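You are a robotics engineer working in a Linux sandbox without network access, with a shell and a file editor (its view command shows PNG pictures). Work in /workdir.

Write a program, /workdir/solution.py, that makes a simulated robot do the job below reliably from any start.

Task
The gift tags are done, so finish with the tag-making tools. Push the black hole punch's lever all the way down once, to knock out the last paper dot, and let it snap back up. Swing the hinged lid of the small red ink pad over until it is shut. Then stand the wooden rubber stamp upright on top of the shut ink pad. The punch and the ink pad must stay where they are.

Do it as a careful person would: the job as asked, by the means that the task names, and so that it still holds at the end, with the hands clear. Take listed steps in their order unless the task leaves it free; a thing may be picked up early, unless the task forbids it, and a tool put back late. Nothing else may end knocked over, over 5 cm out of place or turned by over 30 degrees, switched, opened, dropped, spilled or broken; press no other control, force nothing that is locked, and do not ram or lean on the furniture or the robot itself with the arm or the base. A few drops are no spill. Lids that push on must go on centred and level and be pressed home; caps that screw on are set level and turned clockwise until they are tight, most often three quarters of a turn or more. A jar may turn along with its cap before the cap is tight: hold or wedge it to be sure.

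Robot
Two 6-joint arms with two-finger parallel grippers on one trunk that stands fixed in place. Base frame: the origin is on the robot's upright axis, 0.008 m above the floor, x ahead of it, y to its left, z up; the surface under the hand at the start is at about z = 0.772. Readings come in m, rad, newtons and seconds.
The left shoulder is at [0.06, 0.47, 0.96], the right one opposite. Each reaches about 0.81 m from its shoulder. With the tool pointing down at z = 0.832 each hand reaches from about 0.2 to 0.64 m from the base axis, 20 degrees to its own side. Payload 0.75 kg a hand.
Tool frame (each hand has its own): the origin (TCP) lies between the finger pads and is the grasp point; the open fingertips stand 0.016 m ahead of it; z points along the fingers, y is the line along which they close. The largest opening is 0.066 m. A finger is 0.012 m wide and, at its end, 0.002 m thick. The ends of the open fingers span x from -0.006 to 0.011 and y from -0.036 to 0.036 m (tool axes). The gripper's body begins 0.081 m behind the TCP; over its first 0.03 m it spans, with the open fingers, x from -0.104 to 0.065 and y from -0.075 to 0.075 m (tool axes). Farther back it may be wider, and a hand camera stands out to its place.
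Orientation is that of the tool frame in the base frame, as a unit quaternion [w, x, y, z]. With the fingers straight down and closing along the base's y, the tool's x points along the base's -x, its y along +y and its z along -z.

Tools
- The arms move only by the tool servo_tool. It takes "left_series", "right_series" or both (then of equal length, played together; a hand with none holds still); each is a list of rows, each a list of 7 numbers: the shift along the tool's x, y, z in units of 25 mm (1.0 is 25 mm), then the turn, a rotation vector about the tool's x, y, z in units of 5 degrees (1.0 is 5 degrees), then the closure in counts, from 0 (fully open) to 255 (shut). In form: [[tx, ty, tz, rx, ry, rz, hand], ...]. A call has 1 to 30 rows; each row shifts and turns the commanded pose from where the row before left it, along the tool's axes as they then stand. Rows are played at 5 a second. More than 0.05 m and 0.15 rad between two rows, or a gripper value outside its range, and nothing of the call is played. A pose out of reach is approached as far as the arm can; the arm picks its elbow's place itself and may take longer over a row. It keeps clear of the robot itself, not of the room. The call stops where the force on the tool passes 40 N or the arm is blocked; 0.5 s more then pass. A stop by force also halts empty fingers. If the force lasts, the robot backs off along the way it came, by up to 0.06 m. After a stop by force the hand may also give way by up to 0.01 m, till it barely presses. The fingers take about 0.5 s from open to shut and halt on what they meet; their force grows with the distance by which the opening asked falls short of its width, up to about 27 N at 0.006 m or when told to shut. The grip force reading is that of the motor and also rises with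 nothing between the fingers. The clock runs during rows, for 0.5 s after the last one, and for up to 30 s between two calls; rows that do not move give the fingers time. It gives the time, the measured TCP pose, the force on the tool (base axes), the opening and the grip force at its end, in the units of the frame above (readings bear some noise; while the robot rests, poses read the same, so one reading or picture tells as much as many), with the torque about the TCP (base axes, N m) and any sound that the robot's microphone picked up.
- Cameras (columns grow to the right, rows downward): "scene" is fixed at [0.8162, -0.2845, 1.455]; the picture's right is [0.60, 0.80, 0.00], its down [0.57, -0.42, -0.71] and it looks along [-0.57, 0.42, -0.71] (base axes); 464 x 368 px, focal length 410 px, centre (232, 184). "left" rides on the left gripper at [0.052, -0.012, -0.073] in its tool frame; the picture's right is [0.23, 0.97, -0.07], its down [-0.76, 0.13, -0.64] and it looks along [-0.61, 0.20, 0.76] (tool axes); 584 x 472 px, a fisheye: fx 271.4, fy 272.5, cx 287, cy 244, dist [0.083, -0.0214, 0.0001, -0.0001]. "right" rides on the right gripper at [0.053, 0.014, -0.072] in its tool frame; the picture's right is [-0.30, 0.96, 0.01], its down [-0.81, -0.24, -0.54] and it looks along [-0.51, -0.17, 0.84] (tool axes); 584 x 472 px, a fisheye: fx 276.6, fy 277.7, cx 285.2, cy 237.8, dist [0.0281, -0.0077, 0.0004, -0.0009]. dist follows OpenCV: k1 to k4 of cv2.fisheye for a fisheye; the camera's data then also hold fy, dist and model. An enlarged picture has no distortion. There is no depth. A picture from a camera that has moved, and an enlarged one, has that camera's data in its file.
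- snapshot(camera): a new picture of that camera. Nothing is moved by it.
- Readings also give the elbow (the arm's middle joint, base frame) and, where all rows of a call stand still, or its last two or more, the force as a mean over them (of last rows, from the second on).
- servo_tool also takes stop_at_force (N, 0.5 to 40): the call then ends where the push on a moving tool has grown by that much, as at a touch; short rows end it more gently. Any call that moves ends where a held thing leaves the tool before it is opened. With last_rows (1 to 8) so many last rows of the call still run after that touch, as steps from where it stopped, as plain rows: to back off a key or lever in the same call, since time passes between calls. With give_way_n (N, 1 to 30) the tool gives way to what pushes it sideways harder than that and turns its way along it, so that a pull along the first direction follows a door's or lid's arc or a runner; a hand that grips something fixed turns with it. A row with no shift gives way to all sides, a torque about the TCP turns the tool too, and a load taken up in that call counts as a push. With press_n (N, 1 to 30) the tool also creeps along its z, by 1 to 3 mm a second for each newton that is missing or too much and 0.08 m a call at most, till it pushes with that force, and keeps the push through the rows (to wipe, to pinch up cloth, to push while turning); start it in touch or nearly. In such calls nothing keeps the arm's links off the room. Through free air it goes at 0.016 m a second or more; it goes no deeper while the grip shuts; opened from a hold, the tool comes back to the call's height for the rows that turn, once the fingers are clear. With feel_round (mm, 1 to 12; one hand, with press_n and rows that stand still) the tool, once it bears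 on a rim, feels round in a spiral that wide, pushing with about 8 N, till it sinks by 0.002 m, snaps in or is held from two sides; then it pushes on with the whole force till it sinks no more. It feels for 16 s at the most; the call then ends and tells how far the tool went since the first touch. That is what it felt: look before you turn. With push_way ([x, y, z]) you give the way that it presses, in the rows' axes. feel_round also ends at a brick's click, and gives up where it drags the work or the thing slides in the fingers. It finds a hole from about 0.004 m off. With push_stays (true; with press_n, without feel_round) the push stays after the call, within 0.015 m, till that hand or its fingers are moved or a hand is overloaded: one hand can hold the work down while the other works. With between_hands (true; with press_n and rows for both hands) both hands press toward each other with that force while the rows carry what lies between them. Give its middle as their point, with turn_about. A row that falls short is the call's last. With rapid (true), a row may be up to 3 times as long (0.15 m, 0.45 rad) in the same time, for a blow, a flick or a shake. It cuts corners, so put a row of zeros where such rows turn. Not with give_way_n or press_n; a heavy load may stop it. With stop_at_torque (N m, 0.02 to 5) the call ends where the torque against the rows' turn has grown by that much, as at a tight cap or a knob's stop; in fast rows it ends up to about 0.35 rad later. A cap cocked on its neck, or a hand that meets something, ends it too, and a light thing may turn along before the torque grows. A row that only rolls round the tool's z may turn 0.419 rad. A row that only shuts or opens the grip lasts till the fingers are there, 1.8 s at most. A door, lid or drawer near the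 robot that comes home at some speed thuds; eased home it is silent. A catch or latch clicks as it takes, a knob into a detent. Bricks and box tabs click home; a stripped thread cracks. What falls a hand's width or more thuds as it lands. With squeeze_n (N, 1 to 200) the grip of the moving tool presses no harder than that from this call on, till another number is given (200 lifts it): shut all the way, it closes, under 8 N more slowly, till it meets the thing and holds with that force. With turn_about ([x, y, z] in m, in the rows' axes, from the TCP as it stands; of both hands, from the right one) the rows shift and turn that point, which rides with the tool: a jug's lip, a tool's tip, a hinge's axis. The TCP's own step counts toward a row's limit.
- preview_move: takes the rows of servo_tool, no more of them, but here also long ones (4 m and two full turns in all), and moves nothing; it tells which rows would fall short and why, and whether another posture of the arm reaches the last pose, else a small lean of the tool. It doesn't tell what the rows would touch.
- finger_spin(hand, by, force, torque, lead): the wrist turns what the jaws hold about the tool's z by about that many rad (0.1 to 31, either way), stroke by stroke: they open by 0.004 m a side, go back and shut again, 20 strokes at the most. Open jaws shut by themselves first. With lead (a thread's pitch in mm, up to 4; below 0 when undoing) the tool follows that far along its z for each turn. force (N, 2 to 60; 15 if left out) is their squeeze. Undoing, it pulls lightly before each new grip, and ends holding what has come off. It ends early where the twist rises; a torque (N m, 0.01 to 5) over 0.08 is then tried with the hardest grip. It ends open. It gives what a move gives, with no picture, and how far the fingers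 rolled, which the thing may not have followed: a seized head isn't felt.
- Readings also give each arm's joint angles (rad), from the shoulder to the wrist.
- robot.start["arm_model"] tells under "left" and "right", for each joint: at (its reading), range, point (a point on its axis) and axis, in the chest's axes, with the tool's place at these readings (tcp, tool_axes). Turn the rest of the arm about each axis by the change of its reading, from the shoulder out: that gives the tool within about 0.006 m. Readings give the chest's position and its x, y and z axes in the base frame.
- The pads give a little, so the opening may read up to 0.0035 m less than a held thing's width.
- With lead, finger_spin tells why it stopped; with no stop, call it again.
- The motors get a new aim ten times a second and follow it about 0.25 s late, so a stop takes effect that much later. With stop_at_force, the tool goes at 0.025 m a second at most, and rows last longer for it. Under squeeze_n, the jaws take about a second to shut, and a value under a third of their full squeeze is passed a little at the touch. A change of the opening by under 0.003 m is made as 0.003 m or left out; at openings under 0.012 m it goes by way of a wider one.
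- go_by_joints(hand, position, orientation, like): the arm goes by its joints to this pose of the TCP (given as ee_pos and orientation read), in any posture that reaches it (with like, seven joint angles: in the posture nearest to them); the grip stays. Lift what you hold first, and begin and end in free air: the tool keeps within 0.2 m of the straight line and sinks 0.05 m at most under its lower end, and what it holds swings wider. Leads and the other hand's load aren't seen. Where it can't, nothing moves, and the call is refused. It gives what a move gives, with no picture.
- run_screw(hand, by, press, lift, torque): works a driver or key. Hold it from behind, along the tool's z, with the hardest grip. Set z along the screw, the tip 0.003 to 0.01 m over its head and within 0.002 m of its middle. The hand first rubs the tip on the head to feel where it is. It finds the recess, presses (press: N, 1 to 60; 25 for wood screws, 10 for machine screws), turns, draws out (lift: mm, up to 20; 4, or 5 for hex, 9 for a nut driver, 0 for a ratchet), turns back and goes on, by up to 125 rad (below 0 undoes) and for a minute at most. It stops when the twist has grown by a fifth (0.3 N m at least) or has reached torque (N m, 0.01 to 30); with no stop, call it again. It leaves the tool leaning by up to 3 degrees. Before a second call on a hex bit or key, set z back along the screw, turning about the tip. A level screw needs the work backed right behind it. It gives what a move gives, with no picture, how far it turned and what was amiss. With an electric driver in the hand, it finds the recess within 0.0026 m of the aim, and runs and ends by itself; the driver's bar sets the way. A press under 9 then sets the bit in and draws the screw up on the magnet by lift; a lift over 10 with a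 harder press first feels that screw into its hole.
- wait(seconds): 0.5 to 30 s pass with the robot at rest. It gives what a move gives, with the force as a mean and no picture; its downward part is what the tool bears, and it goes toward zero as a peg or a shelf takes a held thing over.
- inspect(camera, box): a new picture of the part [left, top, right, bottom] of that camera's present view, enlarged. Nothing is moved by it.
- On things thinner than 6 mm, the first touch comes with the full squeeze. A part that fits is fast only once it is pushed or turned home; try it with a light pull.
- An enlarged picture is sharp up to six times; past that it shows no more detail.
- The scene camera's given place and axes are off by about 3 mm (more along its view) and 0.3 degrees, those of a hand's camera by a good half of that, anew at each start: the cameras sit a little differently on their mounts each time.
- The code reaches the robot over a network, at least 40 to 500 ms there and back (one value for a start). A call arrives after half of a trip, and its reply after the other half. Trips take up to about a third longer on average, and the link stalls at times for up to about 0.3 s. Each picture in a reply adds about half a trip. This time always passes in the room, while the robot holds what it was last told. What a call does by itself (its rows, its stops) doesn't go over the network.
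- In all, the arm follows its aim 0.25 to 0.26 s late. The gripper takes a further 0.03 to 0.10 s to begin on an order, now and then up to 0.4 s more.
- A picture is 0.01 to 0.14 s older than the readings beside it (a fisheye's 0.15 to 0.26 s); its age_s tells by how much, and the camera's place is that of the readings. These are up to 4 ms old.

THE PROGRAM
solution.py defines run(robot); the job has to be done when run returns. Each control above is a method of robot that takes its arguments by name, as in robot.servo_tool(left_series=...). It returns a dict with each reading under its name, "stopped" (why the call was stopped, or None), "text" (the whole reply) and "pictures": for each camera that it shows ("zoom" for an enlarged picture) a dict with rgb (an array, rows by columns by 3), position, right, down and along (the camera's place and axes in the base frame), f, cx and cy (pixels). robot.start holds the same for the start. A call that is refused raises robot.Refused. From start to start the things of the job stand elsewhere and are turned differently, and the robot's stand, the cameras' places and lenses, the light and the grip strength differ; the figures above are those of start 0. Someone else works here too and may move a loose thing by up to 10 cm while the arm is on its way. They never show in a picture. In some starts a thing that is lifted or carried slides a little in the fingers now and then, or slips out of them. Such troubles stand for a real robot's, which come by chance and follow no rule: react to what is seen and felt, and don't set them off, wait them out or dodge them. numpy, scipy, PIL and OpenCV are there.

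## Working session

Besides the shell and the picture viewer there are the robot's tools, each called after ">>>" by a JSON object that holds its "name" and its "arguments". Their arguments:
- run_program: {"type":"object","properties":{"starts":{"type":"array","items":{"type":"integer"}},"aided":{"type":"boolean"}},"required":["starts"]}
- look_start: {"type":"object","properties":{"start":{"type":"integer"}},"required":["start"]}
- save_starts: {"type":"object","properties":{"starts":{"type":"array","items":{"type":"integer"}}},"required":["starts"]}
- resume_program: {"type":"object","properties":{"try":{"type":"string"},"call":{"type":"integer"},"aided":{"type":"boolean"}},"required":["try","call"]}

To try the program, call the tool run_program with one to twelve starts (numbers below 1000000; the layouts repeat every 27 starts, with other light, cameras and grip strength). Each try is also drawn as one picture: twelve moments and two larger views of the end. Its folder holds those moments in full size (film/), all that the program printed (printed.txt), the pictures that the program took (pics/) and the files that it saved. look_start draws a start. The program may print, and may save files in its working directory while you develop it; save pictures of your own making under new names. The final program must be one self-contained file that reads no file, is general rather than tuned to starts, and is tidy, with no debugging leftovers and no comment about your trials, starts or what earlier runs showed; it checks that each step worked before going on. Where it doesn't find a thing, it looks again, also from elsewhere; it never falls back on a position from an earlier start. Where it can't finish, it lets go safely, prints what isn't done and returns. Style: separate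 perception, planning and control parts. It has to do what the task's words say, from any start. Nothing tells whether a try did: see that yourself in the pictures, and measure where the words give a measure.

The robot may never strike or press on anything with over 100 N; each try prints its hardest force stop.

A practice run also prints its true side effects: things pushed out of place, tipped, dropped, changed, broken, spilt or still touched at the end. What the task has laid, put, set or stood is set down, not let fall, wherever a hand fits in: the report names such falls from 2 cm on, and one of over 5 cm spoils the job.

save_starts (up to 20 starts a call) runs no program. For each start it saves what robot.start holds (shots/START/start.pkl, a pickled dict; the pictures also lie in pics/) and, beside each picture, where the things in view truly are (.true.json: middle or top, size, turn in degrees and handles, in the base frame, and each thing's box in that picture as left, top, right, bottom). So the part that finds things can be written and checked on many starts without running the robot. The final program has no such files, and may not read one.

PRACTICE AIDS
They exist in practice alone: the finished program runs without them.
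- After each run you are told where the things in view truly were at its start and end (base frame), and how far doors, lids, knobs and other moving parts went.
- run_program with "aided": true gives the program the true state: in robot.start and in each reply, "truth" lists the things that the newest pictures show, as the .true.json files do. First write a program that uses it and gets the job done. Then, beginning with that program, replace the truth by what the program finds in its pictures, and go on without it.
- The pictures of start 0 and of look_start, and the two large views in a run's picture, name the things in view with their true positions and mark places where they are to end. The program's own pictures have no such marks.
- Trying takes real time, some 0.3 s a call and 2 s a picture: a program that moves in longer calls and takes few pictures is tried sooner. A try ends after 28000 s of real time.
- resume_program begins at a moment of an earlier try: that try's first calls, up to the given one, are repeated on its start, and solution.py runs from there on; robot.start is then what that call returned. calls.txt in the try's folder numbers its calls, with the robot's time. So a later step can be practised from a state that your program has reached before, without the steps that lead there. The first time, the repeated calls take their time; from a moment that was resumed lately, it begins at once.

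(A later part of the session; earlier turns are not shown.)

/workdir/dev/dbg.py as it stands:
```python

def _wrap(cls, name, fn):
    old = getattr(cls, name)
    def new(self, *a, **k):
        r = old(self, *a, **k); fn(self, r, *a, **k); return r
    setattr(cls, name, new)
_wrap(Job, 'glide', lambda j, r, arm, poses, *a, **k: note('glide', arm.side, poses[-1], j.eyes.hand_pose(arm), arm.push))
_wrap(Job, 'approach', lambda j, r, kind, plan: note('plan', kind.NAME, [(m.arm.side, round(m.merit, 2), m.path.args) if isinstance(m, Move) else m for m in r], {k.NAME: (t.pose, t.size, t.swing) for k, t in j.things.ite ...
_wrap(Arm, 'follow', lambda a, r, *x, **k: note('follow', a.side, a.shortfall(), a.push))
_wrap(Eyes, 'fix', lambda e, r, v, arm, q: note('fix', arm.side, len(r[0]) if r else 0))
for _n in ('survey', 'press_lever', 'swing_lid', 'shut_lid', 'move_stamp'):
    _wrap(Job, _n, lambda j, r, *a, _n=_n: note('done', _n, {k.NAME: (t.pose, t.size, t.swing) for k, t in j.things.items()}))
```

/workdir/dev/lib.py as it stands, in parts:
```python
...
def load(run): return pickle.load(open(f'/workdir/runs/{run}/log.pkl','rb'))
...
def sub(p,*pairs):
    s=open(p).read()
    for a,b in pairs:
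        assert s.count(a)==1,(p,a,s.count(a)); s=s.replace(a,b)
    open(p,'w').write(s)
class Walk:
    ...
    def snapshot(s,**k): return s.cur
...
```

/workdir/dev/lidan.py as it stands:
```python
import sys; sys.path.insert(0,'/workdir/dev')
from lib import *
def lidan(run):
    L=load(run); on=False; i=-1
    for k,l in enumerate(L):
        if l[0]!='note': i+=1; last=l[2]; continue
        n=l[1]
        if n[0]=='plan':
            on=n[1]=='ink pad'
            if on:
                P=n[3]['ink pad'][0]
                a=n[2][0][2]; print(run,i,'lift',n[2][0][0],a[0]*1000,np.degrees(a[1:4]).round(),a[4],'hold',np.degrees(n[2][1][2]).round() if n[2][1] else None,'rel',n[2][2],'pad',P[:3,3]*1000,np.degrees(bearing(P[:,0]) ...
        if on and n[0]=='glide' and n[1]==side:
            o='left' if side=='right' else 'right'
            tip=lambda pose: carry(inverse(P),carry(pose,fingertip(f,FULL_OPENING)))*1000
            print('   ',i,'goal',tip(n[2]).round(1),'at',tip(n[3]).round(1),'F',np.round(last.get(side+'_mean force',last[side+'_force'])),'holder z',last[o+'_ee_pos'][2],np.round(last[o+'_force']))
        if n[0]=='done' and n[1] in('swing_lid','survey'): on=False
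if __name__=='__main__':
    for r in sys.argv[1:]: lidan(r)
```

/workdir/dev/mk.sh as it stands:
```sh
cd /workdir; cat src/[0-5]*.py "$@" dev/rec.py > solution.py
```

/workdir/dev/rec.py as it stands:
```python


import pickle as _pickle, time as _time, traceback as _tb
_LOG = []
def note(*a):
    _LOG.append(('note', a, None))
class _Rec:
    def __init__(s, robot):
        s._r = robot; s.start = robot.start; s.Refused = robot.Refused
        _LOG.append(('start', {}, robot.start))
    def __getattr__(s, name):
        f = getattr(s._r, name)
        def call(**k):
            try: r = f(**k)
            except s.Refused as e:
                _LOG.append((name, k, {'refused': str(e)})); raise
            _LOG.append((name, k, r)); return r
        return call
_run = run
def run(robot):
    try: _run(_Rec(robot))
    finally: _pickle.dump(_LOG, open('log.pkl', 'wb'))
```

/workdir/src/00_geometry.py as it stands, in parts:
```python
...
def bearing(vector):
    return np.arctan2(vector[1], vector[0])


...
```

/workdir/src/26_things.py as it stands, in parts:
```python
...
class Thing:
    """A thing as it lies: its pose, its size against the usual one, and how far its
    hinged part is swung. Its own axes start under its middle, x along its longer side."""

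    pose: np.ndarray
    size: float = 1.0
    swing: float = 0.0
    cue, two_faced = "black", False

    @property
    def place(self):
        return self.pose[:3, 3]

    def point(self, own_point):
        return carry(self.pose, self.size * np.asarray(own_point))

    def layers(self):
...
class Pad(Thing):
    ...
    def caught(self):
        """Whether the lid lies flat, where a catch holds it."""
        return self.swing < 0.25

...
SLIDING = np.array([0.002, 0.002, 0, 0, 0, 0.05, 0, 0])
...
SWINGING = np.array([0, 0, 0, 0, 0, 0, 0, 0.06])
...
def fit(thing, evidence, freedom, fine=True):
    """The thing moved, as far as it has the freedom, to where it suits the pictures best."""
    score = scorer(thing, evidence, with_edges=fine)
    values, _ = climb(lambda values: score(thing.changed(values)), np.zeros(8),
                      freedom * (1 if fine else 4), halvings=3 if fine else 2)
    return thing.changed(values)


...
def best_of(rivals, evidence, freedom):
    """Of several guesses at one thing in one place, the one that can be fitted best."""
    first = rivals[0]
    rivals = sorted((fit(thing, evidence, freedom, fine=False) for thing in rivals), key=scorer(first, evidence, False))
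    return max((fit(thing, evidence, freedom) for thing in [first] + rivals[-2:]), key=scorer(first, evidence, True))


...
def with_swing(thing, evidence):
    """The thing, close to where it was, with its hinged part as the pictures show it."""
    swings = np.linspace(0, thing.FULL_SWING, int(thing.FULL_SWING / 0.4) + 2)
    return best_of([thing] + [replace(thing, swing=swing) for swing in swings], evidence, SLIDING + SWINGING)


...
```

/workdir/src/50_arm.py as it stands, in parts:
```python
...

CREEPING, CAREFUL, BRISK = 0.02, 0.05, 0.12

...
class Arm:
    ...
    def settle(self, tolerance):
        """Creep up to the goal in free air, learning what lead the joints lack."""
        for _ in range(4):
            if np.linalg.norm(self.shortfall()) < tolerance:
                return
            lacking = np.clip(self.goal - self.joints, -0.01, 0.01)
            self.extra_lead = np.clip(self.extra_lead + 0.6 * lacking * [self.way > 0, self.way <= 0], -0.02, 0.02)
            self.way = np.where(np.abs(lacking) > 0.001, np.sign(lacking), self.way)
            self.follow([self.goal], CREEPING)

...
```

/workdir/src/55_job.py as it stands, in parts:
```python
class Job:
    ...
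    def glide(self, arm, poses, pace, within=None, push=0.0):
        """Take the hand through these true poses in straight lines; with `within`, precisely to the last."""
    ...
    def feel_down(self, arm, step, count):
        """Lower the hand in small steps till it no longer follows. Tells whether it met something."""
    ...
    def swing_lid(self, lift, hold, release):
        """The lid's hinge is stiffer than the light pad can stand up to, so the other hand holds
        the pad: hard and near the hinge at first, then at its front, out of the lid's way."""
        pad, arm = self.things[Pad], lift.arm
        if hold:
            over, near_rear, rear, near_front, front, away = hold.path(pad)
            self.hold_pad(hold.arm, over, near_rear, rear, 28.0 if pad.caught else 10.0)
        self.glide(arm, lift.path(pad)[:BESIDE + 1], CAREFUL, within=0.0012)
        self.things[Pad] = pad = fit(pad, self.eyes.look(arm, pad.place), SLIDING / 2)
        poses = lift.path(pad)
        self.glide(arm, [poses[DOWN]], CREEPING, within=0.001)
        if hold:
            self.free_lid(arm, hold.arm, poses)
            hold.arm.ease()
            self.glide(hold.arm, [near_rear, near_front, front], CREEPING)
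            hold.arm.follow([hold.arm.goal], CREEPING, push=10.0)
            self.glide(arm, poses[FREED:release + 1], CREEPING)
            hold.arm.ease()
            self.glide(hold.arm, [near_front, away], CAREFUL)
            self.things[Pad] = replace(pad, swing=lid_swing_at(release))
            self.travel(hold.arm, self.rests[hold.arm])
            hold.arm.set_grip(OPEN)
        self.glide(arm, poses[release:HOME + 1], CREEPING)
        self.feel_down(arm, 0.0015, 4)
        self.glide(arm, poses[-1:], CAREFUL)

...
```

```bash
cd /workdir && python dev/tl.py 016_start80 60 200; python dev/lidan.py 016_start80; python - <<'E'
import sys; sys.path.insert(0,'/workdir/dev')
from lib import *
for l in load('016_start80'):
    if l[0]=='note' and l[1][0] in('done','plan'):
        n=l[1]; T=n[-1]
        print(n[0],n[1],{k:(np.round(v[0][:3,3]*1000,1).tolist(),round(np.degrees(bearing(v[0][:,0])),1),round(np.degrees(v[2]))) for k,v in T.items()})
E
cat runs/016_start80/printed.txt
```

```text
   short [-0.25  1.21 -1.39] push 0
60 t130 l n4 z836.8 F[-4  6  4] w66    short [-0.55 -0.29 -1.19] push 0
61 t131 l n4 z835.0 F[-5  5  4] w66    short [-0.45  1.01  0.61] push 0
62 snapshot left
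63 inspect scene   fix 40
64 t134 l n5 z828.9 F[-6  8  5] w66    short [-0.78  0.03 -0.88] push 0
65 t135 l n4 z827.8 F[ 1 -1  4] w66    short [ 0.32 -0.37  0.22] push 0
66 t139 l n14 z845.9 F[  0   0 -10] w66    short [2.02 0.17 0.06] push 0
67 snapshot left
68 inspect scene   fix 54
69 t142 r n6 z817.1 F[8 4 2] w0    short [-1.45 -3.67 -0.78] push 0
70 t146 r n15 z818.5 F[-10  -5   5] w0    short [-0.89 -0.03 -1.81] push 0
71 t148 r n6 z817.5 F[-6 -4 11] w0    short [-1.69  0.37 -0.81] push 10
72 t153 l n21 z865.1 F[-13  20   2] w66    short [ 0.05 -2.06  2.64] push 0
73 t154 r n4 z817.8 F[-17 -10   5] w0    short [-2.29  0.67 -1.11] push 0
74 t157 r n10 z860.5 F[17 10 -7] w0    short [-0.14 -0.51 -3.12] push 0
75 t163 r n25 z1039.9 F[10  8  4] w0    short [-0.2  -0.2   0.09] push 0
76 t166 r n3 z1040.2 F[ 0 -1  0] w66 
77 t170 l n16 z840.6 F[-14  20   5] w66    short [-0.12 -2.71  1.65] push 0
78 t171 l n4 z839.5 F[-14  22   4] w66    short [-0.31 -0.52  1.26] push 0
79 t173 l n4 z839.1 F[-14  22   4] w66    short [-1.3  -0.02  0.17] push 0
80 t174 l n4 z839.0 F[-11  17   6] w66    short [-1.3  -0.03 -1.22] push 0
81 t177 l n11 z914.6 F[ 2 -3 -8] w66    short [ 0.18 -0.35 -2.78] push 0
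== swing_lid
82 snapshot left
83 inspect scene   fix 147
== shut_lid
84 t184 l n22 z1040.2 F[  7 -10   2] w66    short [ 0.2  0.6 -0.2] push 0
85 t188 r n14 z913.6 F[-11  -8   0] w66    short [-0.58  1.44 -0.34] push 0
86 snapshot right
87 inspect scene   fix 280
88 inspect scene
== plan rubber stamp [('right', np.float64(-0.35))]
89 t194 r n12 z851.5 F[1 2 5] w66    short [-0.46 -0.07 -0.54] push 0
90 t195 r n3 z851.2 F[3 3 6] w26 
91 t202 r n30 z882.4 F[-18 -17  -1] w26 
92 t204 r n7 z882.4 F[-22 -21  -4] w26    short [1.52 0.88 0.59] push 0
93 snapshot right
94 inspect scene   fix 84
95 t207 r n6 z877.8 F[-23 -20  -2] w26    short [-0.97 -0.61 -1.12] push 0
96 t209 r n5 z868.5 F[5 4 5] w26    short [1.09 1.32 1.17] push 0
97 t210 r n4 z867.0 F[4 4 6] w26    short [0.48 0.93 0.16] push 0
98 t212 r n4 z866.6 F[6 5 6] w26    short [ 0.07  0.64 -1.94] push 0
99 t214 r n4 z870.0 F[16 15 -4] w26    short [ 0.4  0.7 -3.4] push 0
100 t215 r n3 z870.7 F[4 4 2] w66 
101 t218 r n11 z936.4 F[ 5  5 -6] w66    short [-0.65  1.53 -5.45] push 0
102 snapshot right
103 inspect scene   fix 197
== move_stamp
104 t224 r n20 z1039.8 F[10  7  4] w66    short [0.3  1.7  0.19] push 0
105 inspect scene
016_start80 47 lift left [-37.  63.   0.] [  0. -15.  44.] 1 hold [83. 52.  0.] rel 12 pad [536.   -29.   782.59] -0.4 swing 10
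    61 goal [-45.   64.6  14.8] at [-44.6  63.3  14.3] F [-5.  5.  4.] holder z 0.8169 [ 2.  0. 24.]
    65 goal [-45.1  64.6   6.8] at [-45.4  65.    6.5] F [ 1. -1.  4.] holder z 0.8169 [ 2.  0. 24.]
    66 goal [-24.6  64.5  25.5] at [-26.7  64.1  25.4] F [ -0.  -0. -10.] holder z 0.8168 [ 1. -0. 22.]
    72 goal [-24.1  20.4  47.6] at [-24.3  22.5  45. ] F [-13.  20.   2.] holder z 0.8175 [-6. -4. 11.]
    77 goal [-24.1  -5.   22.1] at [-24.2  -2.   20.5] F [-14.  20.   5.] holder z 1.0402 [-1. -2. -2.]
    78 goal [-24.1  -5.   20.6] at [-23.9  -4.4  19.3] F [-14.  22.   4.] holder z 1.0402 [ 0. -2. -1.]
    79 goal [-24.1  -5.   19.1] at [-22.8  -5.   18.9] F [-14.  22.   4.] holder z 1.0402 [-1. -2. -1.]
    80 goal [-24.1  -5.   17.6] at [-22.8  -5.   18.8] F [-11.  17.   6.] holder z 1.0402 [-1. -2. -2.]
    81 goal [-24.1  -5.   92.1] at [-24.3  -4.8  94.9] F [ 2. -3. -8.] holder z 1.0402 [-1. -2. -1.]
done survey {'hole punch': ([502.5, 135.0, 782.6], np.float64(-101.8), 0), 'ink pad': ([536.0, -28.8, 782.6], np.float64(-0.4), 10), 'rubber stamp': ([472.5, -223.5, 782.6], np.float64(-35.7), 0)}
plan hole punch {'hole punch': ([496.5, 133.5, 782.6], np.float64(-102.5), 0), 'ink pad': ([536.0, -28.8, 782.6], np.float64(-0.4), 10), 'rubber stamp': ([472.5, -223.5, 782.6], np.float64(-35.7), 0)}
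done press_lever {'hole punch': ([496.5, 133.5, 782.6], np.float64(-102.5), 0), 'ink pad': ([536.0, -28.8, 782.6], np.float64(-0.4), 10), 'rubber stamp': ([472.5, -223.5, 782.6], np.float64(-35.7), 0)}
plan ink pad {'hole punch': ([496.5, 133.5, 782.6], np.float64(-102.5), 0), 'ink pad': ([536.0, -29.0, 782.6], np.float64(-0.4), 10), 'rubber stamp': ([472.5, -223.5, 782.6], np.float64(-35.7), 0)}
done swing_lid {'hole punch': ([496.5, 133.5, 782.6], np.float64(-102.5), 0), 'ink pad': ([535.9, -29.0, 782.6], np.float64(-0.4), 121), 'rubber stamp': ([472.5, -223.5, 782.6], np.float64(-35.7), 0)}
done shut_lid {'hole punch': ([496.5, 133.5, 782.6], np.float64(-102.5), 0), 'ink pad': ([535.4, -43.0, 782.6], np.float64(12.9), 180), 'rubber stamp': ([472.5, -223.5, 782.6], np.float64(-35.7), 0)}
plan rubber stamp {'hole punch': ([496.5, 133.5, 782.6], np.float64(-102.5), 0), 'ink pad': ([535.4, -43.0, 782.6], np.float64(12.9), 180), 'rubber stamp': ([472.5, -223.2, 782.6], np.float64(-35.1), 0)}
done move_stamp {'hole punch': ([496.5, 133.5, 782.6], np.float64(-102.5), 0), 'ink pad': ([535.4, -43.0, 782.6], np.float64(12.9), 180), 'rubber stamp': ([534.6, -45.0, 801.6], np.float64(13.5), 0)}
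Done: the punch was pressed once, and the stamp stands on the shut ink pad.
```

View /workdir/runs/016_start80/film.png

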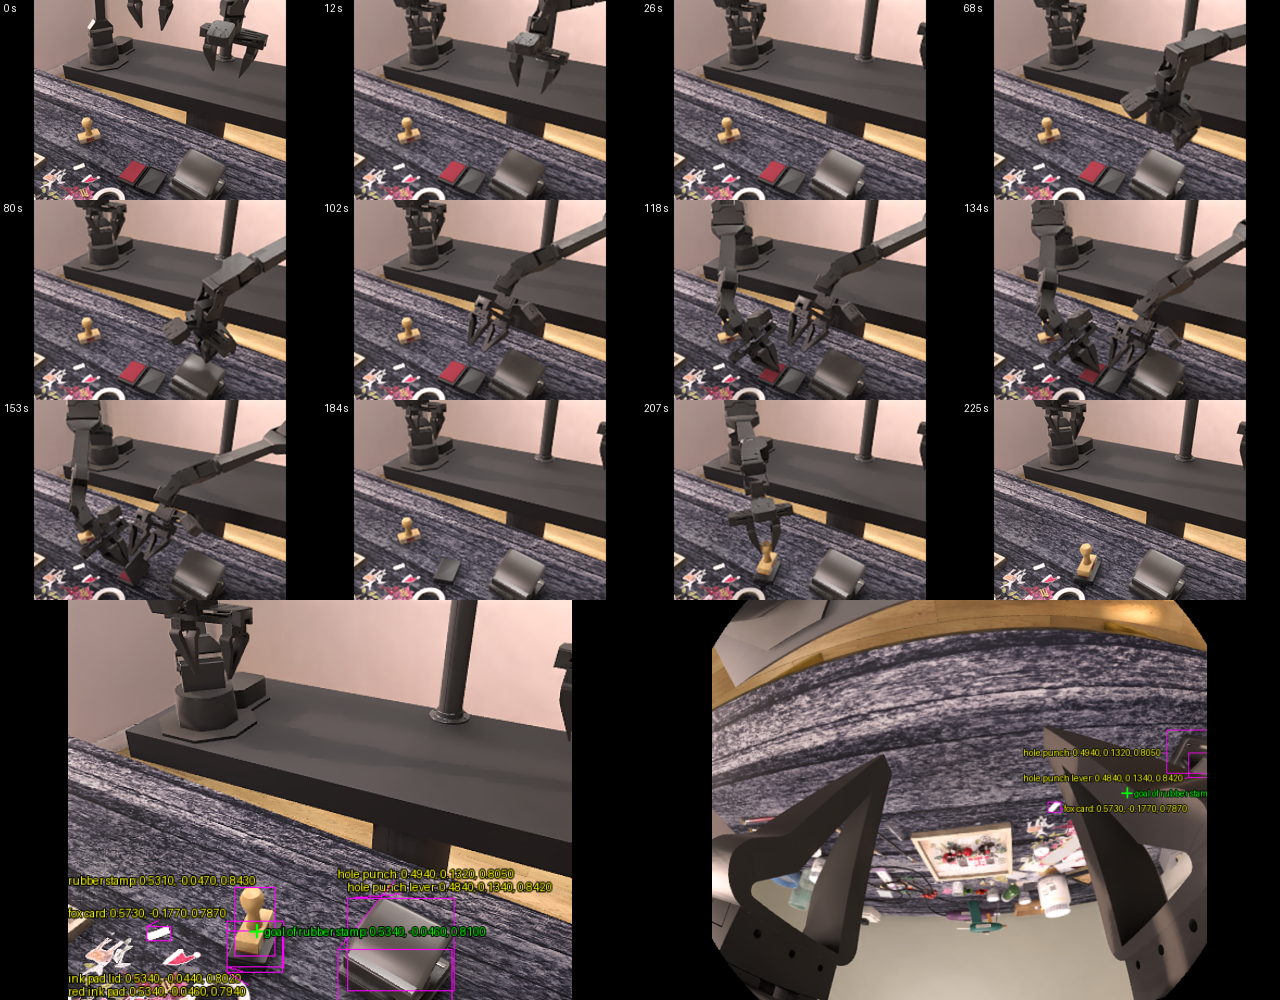

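```bash
cd /workdir && cat > dev/again.py <<'E'
import sys; sys.path.insert(0,'/workdir/dev')
from lib import *
run,a,b,slow=sys.argv[1],int(sys.argv[2]),int(sys.argv[3]),int(sys.argv[4])
A=load(run); L=[l for l in A if l[0]!='note']
calls=[L[i][1] for i in range(a,b+1) if L[i][0]=='servo_tool']
open('/workdir/solution.py','w').write(f'''
import numpy as np
CALLS={calls!r}
def tell(robot):
    z=robot.snapshot(camera="scene")
    T={{t['name']:t for t in (z['truth']['things'] if isinstance(z['truth'],dict) else z['truth'])}}
    lid,pad=T.get('ink pad lid',{{}}),T.get('red ink pad',{{}})
    print(lid.get('now'),pad.get('centre',[0]),pad.get('yaw'),end='; ')
def run(robot):
    tell(robot)
    for n,c in enumerate(CALLS):
        key=list(c)[0]; k={slow} if n==0 else 1
        rows=[[v/k for v in r[:6]]+r[6:] for r in c[key] for _ in range(k)]
        for i in range(0,len(rows),30): robot.servo_tool(**{{key:rows[i:i+30]}})
        tell(robot)
'''+open('/workdir/dev/rec.py').read())
E
python dev/again.py 016_start80 77 81 1; sed -n 75,80p runs/016_start80/calls.txt | cut -c1-100; head -3 runs/018_start80/calls.txt | cut -c1-200
```

```text
75 162.7 s servo_tool
76 165.8 s servo_tool
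77 169.8 s servo_tool
78 171.3 s servo_tool
79 172.8 s servo_tool
80 174.3 s servo_tool
1 1.4 s go_by_joints
2 4.4 s servo_tool
3 5.3 s go_by_joints
```

>>> {"name": "resume_program", "arguments": {"try": "016_start80", "call": 76, "aided": true}}

```text
start 80: the program ran to its end; ended at 179 s after 11 calls; force stops 0; side effects: none; picture: runs/019_start80/film.png
truly, at the start (base frame, m): hole punch lever middle [0.484, 0.134, 0.842], turned to -0.0 degrees (shut 0.0, open 16.0); ink pad lid middle [0.533, 0.026, 0.797], turned to -0.0 degrees (shut 0.0, open 180.0); rubber stamp middle [0.469, -0.225, 0.825], turned 145.0 degrees; red ink pad middle [0.532, -0.03, 0.794], turned -1.0 degrees; hole punch middle [0.494, 0.132, 0.805], turned -102.0 degrees; greeting card middle [0.635, 0.138, 0.787], turned -89.0 degrees; foam tape roll middle [0.632, -0.037, 0.791], turned -96.0 degrees; paper hat cutout middle [0.593, -0.12, 0.787], turned 103.0 degrees; fox card middle [0.573, -0.177, 0.787], turned -34.0 degrees
truly, at the end (base frame, m): hole punch lever middle [0.484, 0.134, 0.842], turned to -0.0 degrees (shut 0.0, open 16.0); ink pad lid middle [0.534, -0.047, 0.802], turned to 178.9 degrees (shut 0.0, open 180.0); rubber stamp middle [0.469, -0.225, 0.825], turned 145.0 degrees; red ink pad middle [0.535, -0.049, 0.794], turned 16.0 degrees; foam tape roll middle [0.632, -0.037, 0.791], turned -96.0 degrees; paper hat cutout middle [0.593, -0.12, 0.787], turned 103.0 degrees; plywood sledge shape middle [0.637, -0.105, 0.789], turned 64.0 degrees; paper poinsettia middle [0.64, -0.102, 0.787], turned 56.0 degrees; paper poinsettia middle [0.659, -0.089, 0.787], turned -21.0 degrees; fox card middle [0.573, -0.177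, 0.787], turned -34.0 degrees; hole punch middle [0.494, 0.132, 0.805], turned -102.0 degrees; paper baubles cutout middle [0.649, -0.142, 0.788], turned -136.0 degrees; paper poinsettia middle [0.671, -0.111, 0.787], turned -8.0 degrees; paper snowball cutout middle [0.669, -0.131, 0.787], turned 5.0 degrees; small paper poinsettia middle [0.678, -0.132, 0.788], turned 82.0 degrees; frosted paper sprig middle [0.62, -0.195, 0.787], turned 39.0 degrees
truly, parts that move: hole punch lever turns from 0 (shut) to 16 (open) degrees: -0 at the start, -0 to -0 on the way, -0 at the end; ink pad lid turns from 0 (shut) to 180 (open) degrees: -0 at the start, -0 to 178.9 on the way, 178.9 at the end
121.5 [0.533, -0.03, 0.794] -2.0; 168.2 [0.535, -0.049, 0.794] 16.0; 178.9 [0.535, -0.049, 0.794] 16.0; 178.9 [0.535, -0.049, 0.794] 16.0; 178.9 [0.535, -0.049, 0.794] 16.0; 178.9 [0.535, -0.049, 0.794] 16.0;
```

```bash
cd /workdir && python dev/again.py 016_start80 77 79 3
```

```text
(no output)
```

>>> {"name": "resume_program", "arguments": {"try": "016_start80", "call": 76, "aided": true}}

```text
start 80: the program ran to its end; ended at 181 s after 8 calls; force stops 0; side effects: the hand isn't clear of ink pad lid; picture: runs/020_start80/film.png
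truly, at the start (base frame, m): hole punch lever middle [0.484, 0.134, 0.842], turned to -0.0 degrees (shut 0.0, open 16.0); ink pad lid middle [0.533, 0.026, 0.797], turned to -0.0 degrees (shut 0.0, open 180.0); rubber stamp middle [0.469, -0.225, 0.825], turned 145.0 degrees; red ink pad middle [0.532, -0.03, 0.794], turned -1.0 degrees; hole punch middle [0.494, 0.132, 0.805], turned -102.0 degrees; greeting card middle [0.635, 0.138, 0.787], turned -89.0 degrees; foam tape roll middle [0.632, -0.037, 0.791], turned -96.0 degrees; paper hat cutout middle [0.593, -0.12, 0.787], turned 103.0 degrees; fox card middle [0.573, -0.177, 0.787], turned -34.0 degrees
truly, at the end (base frame, m): hole punch lever middle [0.484, 0.134, 0.842], turned to -0.0 degrees (shut 0.0, open 16.0); ink pad lid middle [0.533, -0.029, 0.803], turned to 176.5 degrees (shut 0.0, open 180.0); rubber stamp middle [0.469, -0.225, 0.825], turned 145.0 degrees; red ink pad middle [0.533, -0.031, 0.794], turned -1.0 degrees; foam tape roll middle [0.632, -0.037, 0.791], turned -96.0 degrees; paper hat cutout middle [0.593, -0.12, 0.787], turned 103.0 degrees; paper poinsettia middle [0.64, -0.102, 0.787], turned 56.0 degrees; plywood sledge shape middle [0.637, -0.105, 0.789], turned 64.0 degrees; paper poinsettia middle [0.659, -0.089, 0.787], turned -21.0 degrees; fox card middle [0.573, -0.177, 0.787], turned -34.0 degrees; paper baubles cutout middle [0.649, -0.142, 0.788], turned -136.0 degrees; hole punch middle [0.494, 0.132, 0.805], turned -102.0 degrees; paper poinsettia middle [0.671, -0.111, 0.787], turned -8.0 degrees; paper snowball cutout middle [0.669, -0.131, 0.787], turned 5.0 degrees; small paper poinsettia middle [0.678, -0.132, 0.788], turned 82.0 degrees; frosted paper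 sprig middle [0.62, -0.195, 0.787], turned 39.0 degrees
truly, parts that move: hole punch lever turns from 0 (shut) to 16 (open) degrees: -0 at the start, -0 to -0 on the way, -0 at the end; ink pad lid turns from 0 (shut) to 180 (open) degrees: -0 at the start, -0 to 176.5 on the way, 176.5 at the end
121.5 [0.533, -0.03, 0.794] -2.0; 176.5 [0.533, -0.031, 0.794] -1.0; 176.5 [0.533, -0.031, 0.794] -1.0; 176.5 [0.533, -0.031, 0.794] -1.0;
```

```bash
cd /workdir && python - <<'E'
import sys; sys.path.insert(0,'/workdir/dev')
from lib import *
import os
for run in sorted(os.listdir('runs')):
    if run[:3] not in('012','013','016'): continue
    L=load(run); on=False; out=[]
    for l in L:
        if l[0]=='note':
            n=l[1]
            if n[0]=='plan': on=n[1]=='hole punch'; side=n[2][0][0]
            if n[0]=='done': on=False
            if on and n[0]=='follow' and n[3]>0: 
                f=np.array(last.get(side+'_mean force',last[side+'_force'])); out.append(f'{n[3]:.0f}:{n[2][2]*1000:.1f}/{np.linalg.norm(f):.0f}')
        else:
            last=l[2]
            if on and last.get('stopped'): out.append('STOP')
            if on and 'heard' in last.get('text',''): out.append([x for x in last['text'].split('\n') if 'heard' in x][0][:40])
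    print(run,*out)
E
```

```text
012_start0 8:-6.3/20 11:-5.1/23 14:-4.3/22 17:-2.7/26 20:-2.3/26 23:-1.3/27 26:-0.8/28 29:-0.4/29
012_start1 8:-6.6/20 11:-5.8/22 14:-4.8/22 17:-4.3/22 20:-2.7/23 heard: thud 23:-1.8/26 26:-1.2/27 29:-1.1/31
012_start2 8:-5.7/20 11:-2.8/19 14:-2.6/25 heard: thud 17:-1.7/28
013_start10 8:-5.0/18 heard: thud 11:-3.6/20 14:-3.4/21 17:-3.3/25 20:-3.3/25
013_start3 8:-6.9/21 11:-4.1/22 14:-3.8/23 17:-3.1/24 heard: thud 20:-2.6/26 23:-2.2/30 26:-2.2/29
013_start4 8:-5.0/20 11:-4.0/22 heard: thud 14:-3.5/22 17:-3.5/25 20:-2.8/25 23:-2.7/29
013_start5 heard: thud 8:-2.9/22 11:-2.9/26 14:-2.9/27 17:-2.9/24
013_start6 8:-3.2/19 heard: thud 11:-2.0/19 14:-2.0/21 17:-1.9/22 20:-1.8/24
013_start7 8:-6.1/23 11:-5.9/24 14:-5.8/21 17:-3.9/22 20:-3.4/25 23:-2.6/26 heard: thud 26:-1.5/33 29:-1.4/32 32:-1.4/32 35:-1.4/40
013_start8 8:-8.4/22 11:-6.6/26 14:-6.3/24 17:-4.3/25 20:-3.5/28 23:-3.2/29 heard: thud 26:-2.7/30 29:-2.0/36 32:-2.0/37
013_start9 8:-7.2/23 11:-5.0/23 14:-4.3/29 17:-4.2/28 heard: thud 20:-2.9/32 23:-3.0/30 26:-3.0/33 29:-3.0/35
016_start13 8:-5.3/20 11:-3.3/23 14:-3.1/22 17:-2.2/23 heard: thud 20:-1.3/30 23:-1.3/27 26:-1.3/29
016_start18 8:-4.2/20 11:-3.5/22 14:-2.9/22 17:-2.1/26 20:-2.1/26 23:-2.1/27
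016_start19 8:-7.9/22 11:-7.3/22 14:-4.9/24 17:-4.9/24 20:-3.4/27 heard: thud 23:-2.9/31 26:-2.4/31 29:-2.0/33 32:-2.0/34
016_start20 8:-3.8/19 11:-3.0/21 heard: thud 14:-2.3/20 17:-2.1/25 20:-2.1/26
016_start21 8:-6.6/21 11:-5.5/23 14:-3.9/23 17:-3.7/24 heard: thud 20:-2.6/27 23:-2.4/25 26:-2.3/34 29:-2.3/31
016_start53 8:-6.1/21 11:-5.2/24 14:-5.2/23 17:-4.2/25 20:-3.2/30 23:-2.9/27 26:-2.3/33 29:-2.0/31 32:-1.5/33 STOP
016_start80 8:-5.3/18 heard: thud 11:-3.9/25 14:-3.8/21 17:-3.2/24 20:-3.2/26
```

```bash
cd /workdir && python - <<'E'
import sys; sys.path.insert(0,'/workdir/dev')
from lib import *
sub('src/50_arm.py',("CREEPING, CAREFUL, BRISK = 0.02, 0.05, 0.12","INCHING, CREEPING, CAREFUL, BRISK = 0.004, 0.02, 0.05, 0.12"))
sub('src/55_job.py',("self.glide(arm, poses[release:HOME + 1], CREEPING)\n        self.feel_down(arm, 0.0015, 4)","self.glide(arm, poses[release:HOME + 1], INCHING)\n        self.feel_down(arm, 0.0015, 5)"),
 ("    for _ in range(4):\n        try:\n            if trouble","    for _ in range(6):\n        try:\n            if trouble"))
sub('src/26_things.py',('    cue, two_faced = "black", False\n','    cue, two_faced, caught = "black", False, False\n'),
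("return self.swing < 0.25","return self.swing < 0.45"),
("    return best_of([thing] + [replace(thing, swing=swing) for swing in swings], evidence, SLIDING + SWINGING)\n",
"    best = best_of([thing] + [replace(thing, swing=swing) for swing in swings], evidence, SLIDING + SWINGING)\n    return fit(replace(best, swing=0.0), evidence, SLIDING) if best.caught else best\n"))
E
bash dev/mk.sh dev/dbg.py
```

```text
(no output)
```

>>> {"name": "run_program", "arguments": {"starts": [20,11,12,14,16,17]}}

```text
start 20: the program ran to its end; ended at 242 s after 113 calls; force stops 0; side effects: none; picture: runs/021_start20/film.png
truly, at the start (base frame, m): hole punch lever middle [0.485, 0.195, 0.842], turned to -0.0 degrees (shut 0.0, open 16.0); ink pad lid middle [0.408, 0.0, 0.798], turned to -0.0 degrees (shut 0.0, open 180.0); rubber stamp middle [0.449, -0.21, 0.826], turned -36.0 degrees; red ink pad middle [0.457, 0.026, 0.795], turned 118.0 degrees; hole punch middle [0.493, 0.189, 0.805], turned -122.0 degrees; fox card middle [0.534, -0.159, 0.788], turned -104.0 degrees; paper hat cutout middle [0.599, -0.056, 0.788], turned 44.0 degrees; frosted paper sprig middle [0.629, -0.128, 0.787], turned 38.0 degrees; paper deer cutout middle [0.65, -0.149, 0.788], turned 16.0 degrees; plywood sledge shape middle [0.647, -0.037, 0.79], turned 63.0 degrees; paper baubles cutout middle [0.658, -0.074, 0.789], turned -138.0 degrees; paper poinsettia middle [0.65, -0.035, 0.787], turned 56.0 degrees; greeting card middle [0.653, 0.197, 0.787], turned -139.0 degrees; foam tape roll middle [0.643, 0.031, 0.792], turned -97.0 degrees; paper poinsettia middle [0.669, -0.022, 0.788], turned -22.0 degrees; paper poinsettia middle [0.681, -0.044, 0.788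], turned -8.0 degrees
truly, at the end (base frame, m): hole punch lever middle [0.485, 0.194, 0.842], turned to -0.0 degrees (shut 0.0, open 16.0); ink pad lid middle [0.461, 0.026, 0.802], turned to 180.0 degrees (shut 0.0, open 180.0); rubber stamp middle [0.453, 0.014, 0.844], turned 29.0 degrees; red ink pad middle [0.462, 0.027, 0.795], turned 120.0 degrees; hole punch middle [0.493, 0.189, 0.805], turned -122.0 degrees; fox card middle [0.534, -0.159, 0.788], turned -104.0 degrees; clear wrapper middle [0.572, -0.452, 0.793], its own corners [[0.539, -0.444, 0.787], [0.543, -0.469, 0.787], [0.605, -0.453, 0.787], [0.602, -0.438, 0.788]], 72% lying open
truly, parts that move: hole punch lever turns from 0 (shut) to 16 (open) degrees: -0 at the start, -0 to 16 on the way, -0 at the end; ink pad lid turns from 0 (shut) to 180 (open) degrees: -0 at the start, -0 to 180 on the way, 180 at the end
Done: the punch was pressed once, and the stamp stands on the shut ink pad.

start 11: the program ran to its end; ended at 344 s after 159 calls; force stops 0; side effects: none; picture: runs/021_start11/film.png
truly, at the start (base frame, m): hole punch lever middle [0.407, 0.265, 0.839], turned to -0.0 degrees (shut 0.0, open 16.0); ink pad lid middle [0.338, 0.033, 0.794], turned to -0.0 degrees (shut 0.0, open 180.0); rubber stamp middle [0.439, -0.043, 0.822], turned -92.0 degrees; red ink pad middle [0.352, -0.021, 0.791], turned 15.0 degrees; hole punch middle [0.416, 0.26, 0.801], turned -118.0 degrees; foam tape roll middle [0.595, 0.127, 0.788], turned -86.0 degrees; paper hat cutout middle [0.581, 0.034, 0.784], turned 90.0 degrees; greeting card middle [0.571, 0.301, 0.783], turned -62.0 degrees; fox card middle [0.541, -0.04, 0.784], turned -67.0 degrees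; plywood sledge shape middle [0.612, 0.061, 0.786], turned 74.0 degrees; paper poinsettia middle [0.615, 0.064, 0.783], turned 67.0 degrees; paper poinsettia middle [0.63, 0.081, 0.784], turned -10.0 degrees; paper baubles cutout middle [0.63, 0.027, 0.785], turned -127.0 degrees; paper poinsettia middle [0.646, 0.061, 0.784], turned 3.0 degrees; frosted paper sprig middle [0.611, -0.031, 0.783], turned 50.0 degrees; paper snowball cutout middle [0.647, 0.041, 0.784], turned 16.0 degrees
truly, at the end (base frame, m): hole punch lever middle [0.407, 0.265, 0.839], turned to -0.0 degrees (shut 0.0, open 16.0); ink pad lid middle [0.353, -0.022, 0.798], turned to 180.0 degrees (shut 0.0, open 180.0); rubber stamp middle [0.354, -0.024, 0.839], turned -164.0 degrees; red ink pad middle [0.353, -0.024, 0.791], turned 16.0 degrees; hole punch middle [0.416, 0.26, 0.801], turned -118.0 degrees; greeting card middle [0.571, 0.301, 0.783], turned -62.0 degrees; patterned paper sheet middle [0.571, 0.472, 0.784], its own corners [[0.506, 0.537, 0.784], [0.506, 0.407, 0.783], [0.636, 0.407, 0.783], [0.636, 0.537, 0.783]], 100% lying open; clear wrapper middle [0.618, -0.36, 0.788], its own corners [[0.583, -0.359, 0.783], [0.593, -0.382, 0.783], [0.65, -0.355, 0.783], [0.645, -0.341, 0.784]], 72% lying open
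truly, parts that move: hole punch lever turns from 0 (shut) to 16 (open) degrees: -0 at the start, -0 to 16 on the way, -0 at the end; ink pad lid turns from 0 (shut) to 180 (open) degrees: -0 at the start, -0 to 180 on the way, 180 at the end
Trouble: the finger has slipped off the lid.
Done: the punch was pressed once, and the stamp stands on the shut ink pad.

start 12: the program ran to its end; ended at 241 s after 105 calls; force stops 0; side effects: none; picture: runs/021_start12/film.png
truly, at the start (base frame, m): hole punch lever middle [0.476, 0.222, 0.839], turned to -0.0 degrees (shut 0.0, open 16.0); ink pad lid middle [0.444, -0.031, 0.793], turned to -0.0 degrees (shut 0.0, open 180.0); rubber stamp middle [0.378, -0.135, 0.822], turned 76.0 degrees; red ink pad middle [0.425, 0.023, 0.791], turned -160.0 degrees; fox card middle [0.578, -0.145, 0.783], turned 178.0 degrees; frosted paper sprig middle [0.637, -0.074, 0.783], turned 42.0 degrees; paper hat cutout middle [0.621, -0.006, 0.784], turned 85.0 degrees; paper deer cutout middle [0.659, -0.094, 0.784], turned 20.0 degrees
truly, at the end (base frame, m): hole punch lever middle [0.476, 0.222, 0.839], turned to -0.0 degrees (shut 0.0, open 16.0); ink pad lid middle [0.428, 0.024, 0.798], turned to 180.0 degrees (shut 0.0, open 180.0); rubber stamp middle [0.428, 0.025, 0.839], turned 24.0 degrees; red ink pad middle [0.427, 0.026, 0.791], turned -157.0 degrees; hole punch middle [0.482, 0.23, 0.801], turned -39.0 degrees; clear wrapper middle [0.6, -0.402, 0.788], its own corners [[0.566, -0.395, 0.783], [0.572, -0.42, 0.783], [0.633, -0.4, 0.783], [0.63, -0.386, 0.783]], 72% lying open; fox card middle [0.578, -0.145, 0.783], turned 178.0 degrees
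truly, parts that move: hole punch lever turns from 0 (shut) to 16 (open) degrees: -0 at the start, -0 to 16 on the way, -0 at the end; ink pad lid turns from 0 (shut) to 180 (open) degrees: -0 at the start, -0 to 180 on the way, 180 at the end
Done: the punch was pressed once, and the stamp stands on the shut ink pad.

start 14: the program ran to its end; ended at 214 s after 106 calls; force stops 0; side effects: none; picture: runs/021_start14/film.png
truly, at the start (base frame, m): hole punch lever middle [0.437, 0.191, 0.839], turned to -0.0 degrees (shut 0.0, open 16.0); ink pad lid middle [0.555, -0.026, 0.795], turned to -0.0 degrees (shut 0.0, open 180.0); rubber stamp middle [0.466, -0.1, 0.823], turned 38.0 degrees; red ink pad middle [0.519, 0.018, 0.792], turned -141.0 degrees; hole punch middle [0.447, 0.19, 0.802], turned -97.0 degrees; fox card middle [0.608, -0.074, 0.785], turned -52.0 degrees; paper hat cutout middle [0.596, -0.019, 0.785], turned 103.0 degrees; frosted paper sprig middle [0.627, -0.095, 0.784], turned 47.0 degrees; paper deer cutout middle [0.65, -0.112, 0.785], turned 25.0 degrees; plywood sledge shape middle [0.63, -0.003, 0.787], turned 72.0 degrees; paper baubles cutout middle [0.647, -0.037, 0.786], turned -129.0 degrees; paper poinsettia middle [0.633, 0.0, 0.784], turned 65.0 degrees; foam tape roll middle [0.616, 0.064, 0.789], turned -88.0 degrees; paper poinsettia middle [0.65, 0.016, 0.785], turned -13.0 degrees; greeting card middle [0.593, 0.235, 0.785], turned -77.0 degrees; paper leaf sprig middle [0.711, -0.1, 0.785], turned -66.0 degrees
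truly, at the end (base frame, m): hole punch lever middle [0.437, 0.191, 0.839], turned to -0.0 degrees (shut 0.0, open 16.0); ink pad lid middle [0.519, 0.019, 0.799], turned to 180.0 degrees (shut 0.0, open 180.0); rubber stamp middle [0.521, 0.02, 0.841], turned 36.0 degrees; red ink pad middle [0.519, 0.021, 0.792], turned -144.0 degrees; hole punch middle [0.447, 0.19, 0.802], turned -97.0 degrees; greeting card middle [0.593, 0.235, 0.785], turned -77.0 degrees
truly, parts that move: hole punch lever turns from 0 (shut) to 16 (open) degrees: -0 at the start, -0 to 16 on the way, -0 at the end; ink pad lid turns from 0 (shut) to 180 (open) degrees: -0 at the start, -0 to 180 on the way, 180 at the end
Done: the punch was pressed once, and the stamp stands on the shut ink pad.

start 16: the program ran to its end; ended at 260 s after 114 calls; force stops 0; side effects: none; picture: runs/021_start16/film.png
truly, at the start (base frame, m): hole punch lever middle [0.54, 0.222, 0.841], turned to -0.0 degrees (shut 0.0, open 16.0); ink pad lid middle [0.406, 0.098, 0.794], turned to -0.0 degrees (shut 0.0, open 180.0); rubber stamp middle [0.474, -0.2, 0.822], turned 167.0 degrees; red ink pad middle [0.462, 0.101, 0.791], turned 93.0 degrees; hole punch middle [0.548, 0.229, 0.802], turned -47.0 degrees; greeting card middle [0.698, 0.263, 0.784], turned -40.0 degrees; fox card middle [0.676, -0.15, 0.784], turned -72.0 degrees; paper hat cutout middle [0.688, 0.003, 0.784], turned 118.0 degrees; patterned paper sheet middle [0.701, 0.429, 0.784], its own corners [[0.638, 0.496, 0.784], [0.635, 0.366, 0.783], [0.765, 0.363, 0.784], [0.768, 0.492, 0.783]], 100% lying open; frosted paper sprig middle [0.726, -0.074, 0.783], turned 48.0 degrees; foam tape roll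 middle [0.715, 0.084, 0.788], turned -88.0 degrees; plywood sledge shape middle [0.73, 0.018, 0.786], turned 72.0 degrees; paper poinsettia middle [0.732, 0.021, 0.783], turned 65.0 degrees
truly, at the end (base frame, m): hole punch lever middle [0.541, 0.222, 0.841], turned to -0.0 degrees (shut 0.0, open 16.0); ink pad lid middle [0.467, 0.104, 0.798], turned to 180.0 degrees (shut 0.0, open 180.0); rubber stamp middle [0.464, 0.102, 0.84], turned 90.0 degrees; red ink pad middle [0.469, 0.104, 0.791], turned 90.0 degrees; hole punch middle [0.548, 0.229, 0.802], turned -47.0 degrees
truly, parts that move: hole punch lever turns from 0 (shut) to 16 (open) degrees: -0 at the start, -0 to 16 on the way, -0 at the end; ink pad lid turns from 0 (shut) to 180 (open) degrees: -0 at the start, -0 to 180 on the way, 180 at the end
Done: the punch was pressed once, and the stamp stands on the shut ink pad.

start 17: the program ran to its end; ended at 220 s after 105 calls; force stops 0; side effects: none; picture: runs/021_start17/film.png
truly, at the start (base frame, m): hole punch lever middle [0.453, 0.209, 0.842], turned to -0.0 degrees (shut 0.0, open 16.0); ink pad lid middle [0.507, -0.018, 0.795], turned to -0.0 degrees (shut 0.0, open 180.0); rubber stamp middle [0.414, -0.074, 0.823], turned 177.0 degrees; red ink pad middle [0.502, -0.074, 0.792], turned -6.0 degrees; fox card middle [0.557, -0.154, 0.785], turned -60.0 degrees; hole punch middle [0.464, 0.21, 0.803], turned -82.0 degrees; frosted paper sprig middle [0.611, -0.1, 0.784], turned 44.0 degrees; paper deer cutout middle [0.634, -0.119, 0.785], turned 22.0 degrees; paper hat cutout middle [0.576, -0.014, 0.785], turned 127.0 degrees; clear wrapper middle [0.584, -0.428, 0.789], its own corners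 [[0.55, -0.423, 0.784], [0.557, -0.448, 0.784], [0.617, -0.426, 0.784], [0.613, -0.412, 0.785]], 72% lying open; paper baubles cutout middle [0.636, -0.044, 0.785], turned -132.0 degrees; plywood sledge shape middle [0.621, -0.009, 0.786], turned 68.0 degrees; paper leaf middle [0.661, -0.075, 0.785], turned -37.0 degrees; paper poinsettia middle [0.624, -0.006, 0.784], turned 61.0 degrees; paper leaf sprig middle [0.695, -0.111, 0.785], turned -70.0 degrees; Christmas frame middle [0.709, -0.282, 0.798], turned -88.0 degrees
truly, at the end (base frame, m): hole punch lever middle [0.454, 0.209, 0.842], turned to -0.0 degrees (shut 0.0, open 16.0); ink pad lid middle [0.503, -0.075, 0.799], turned to 180.0 degrees (shut 0.0, open 180.0); rubber stamp middle [0.507, -0.074, 0.84], turned 175.0 degrees; red ink pad middle [0.503, -0.077, 0.792], turned -4.0 degrees; hole punch middle [0.464, 0.21, 0.803], turned -82.0 degrees; fox card middle [0.557, -0.154, 0.785], turned -60.0 degrees; clear wrapper middle [0.584, -0.428, 0.789], its own corners [[0.55, -0.423, 0.784], [0.557, -0.448, 0.784], [0.617, -0.426, 0.784], [0.613, -0.412, 0.785]], 72% lying open; greeting card middle [0.603, 0.239, 0.784], turned -77.0 degrees
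truly, parts that move: hole punch lever turns from 0 (shut) to 16 (open) degrees: -0 at the start, -0 to 16 on the way, -0 at the end; ink pad lid turns from 0 (shut) to 180 (open) degrees: -0 at the start, -0 to 180 on the way, 180 at the end
Done: the punch was pressed once, and the stamp stands on the shut ink pad.
```

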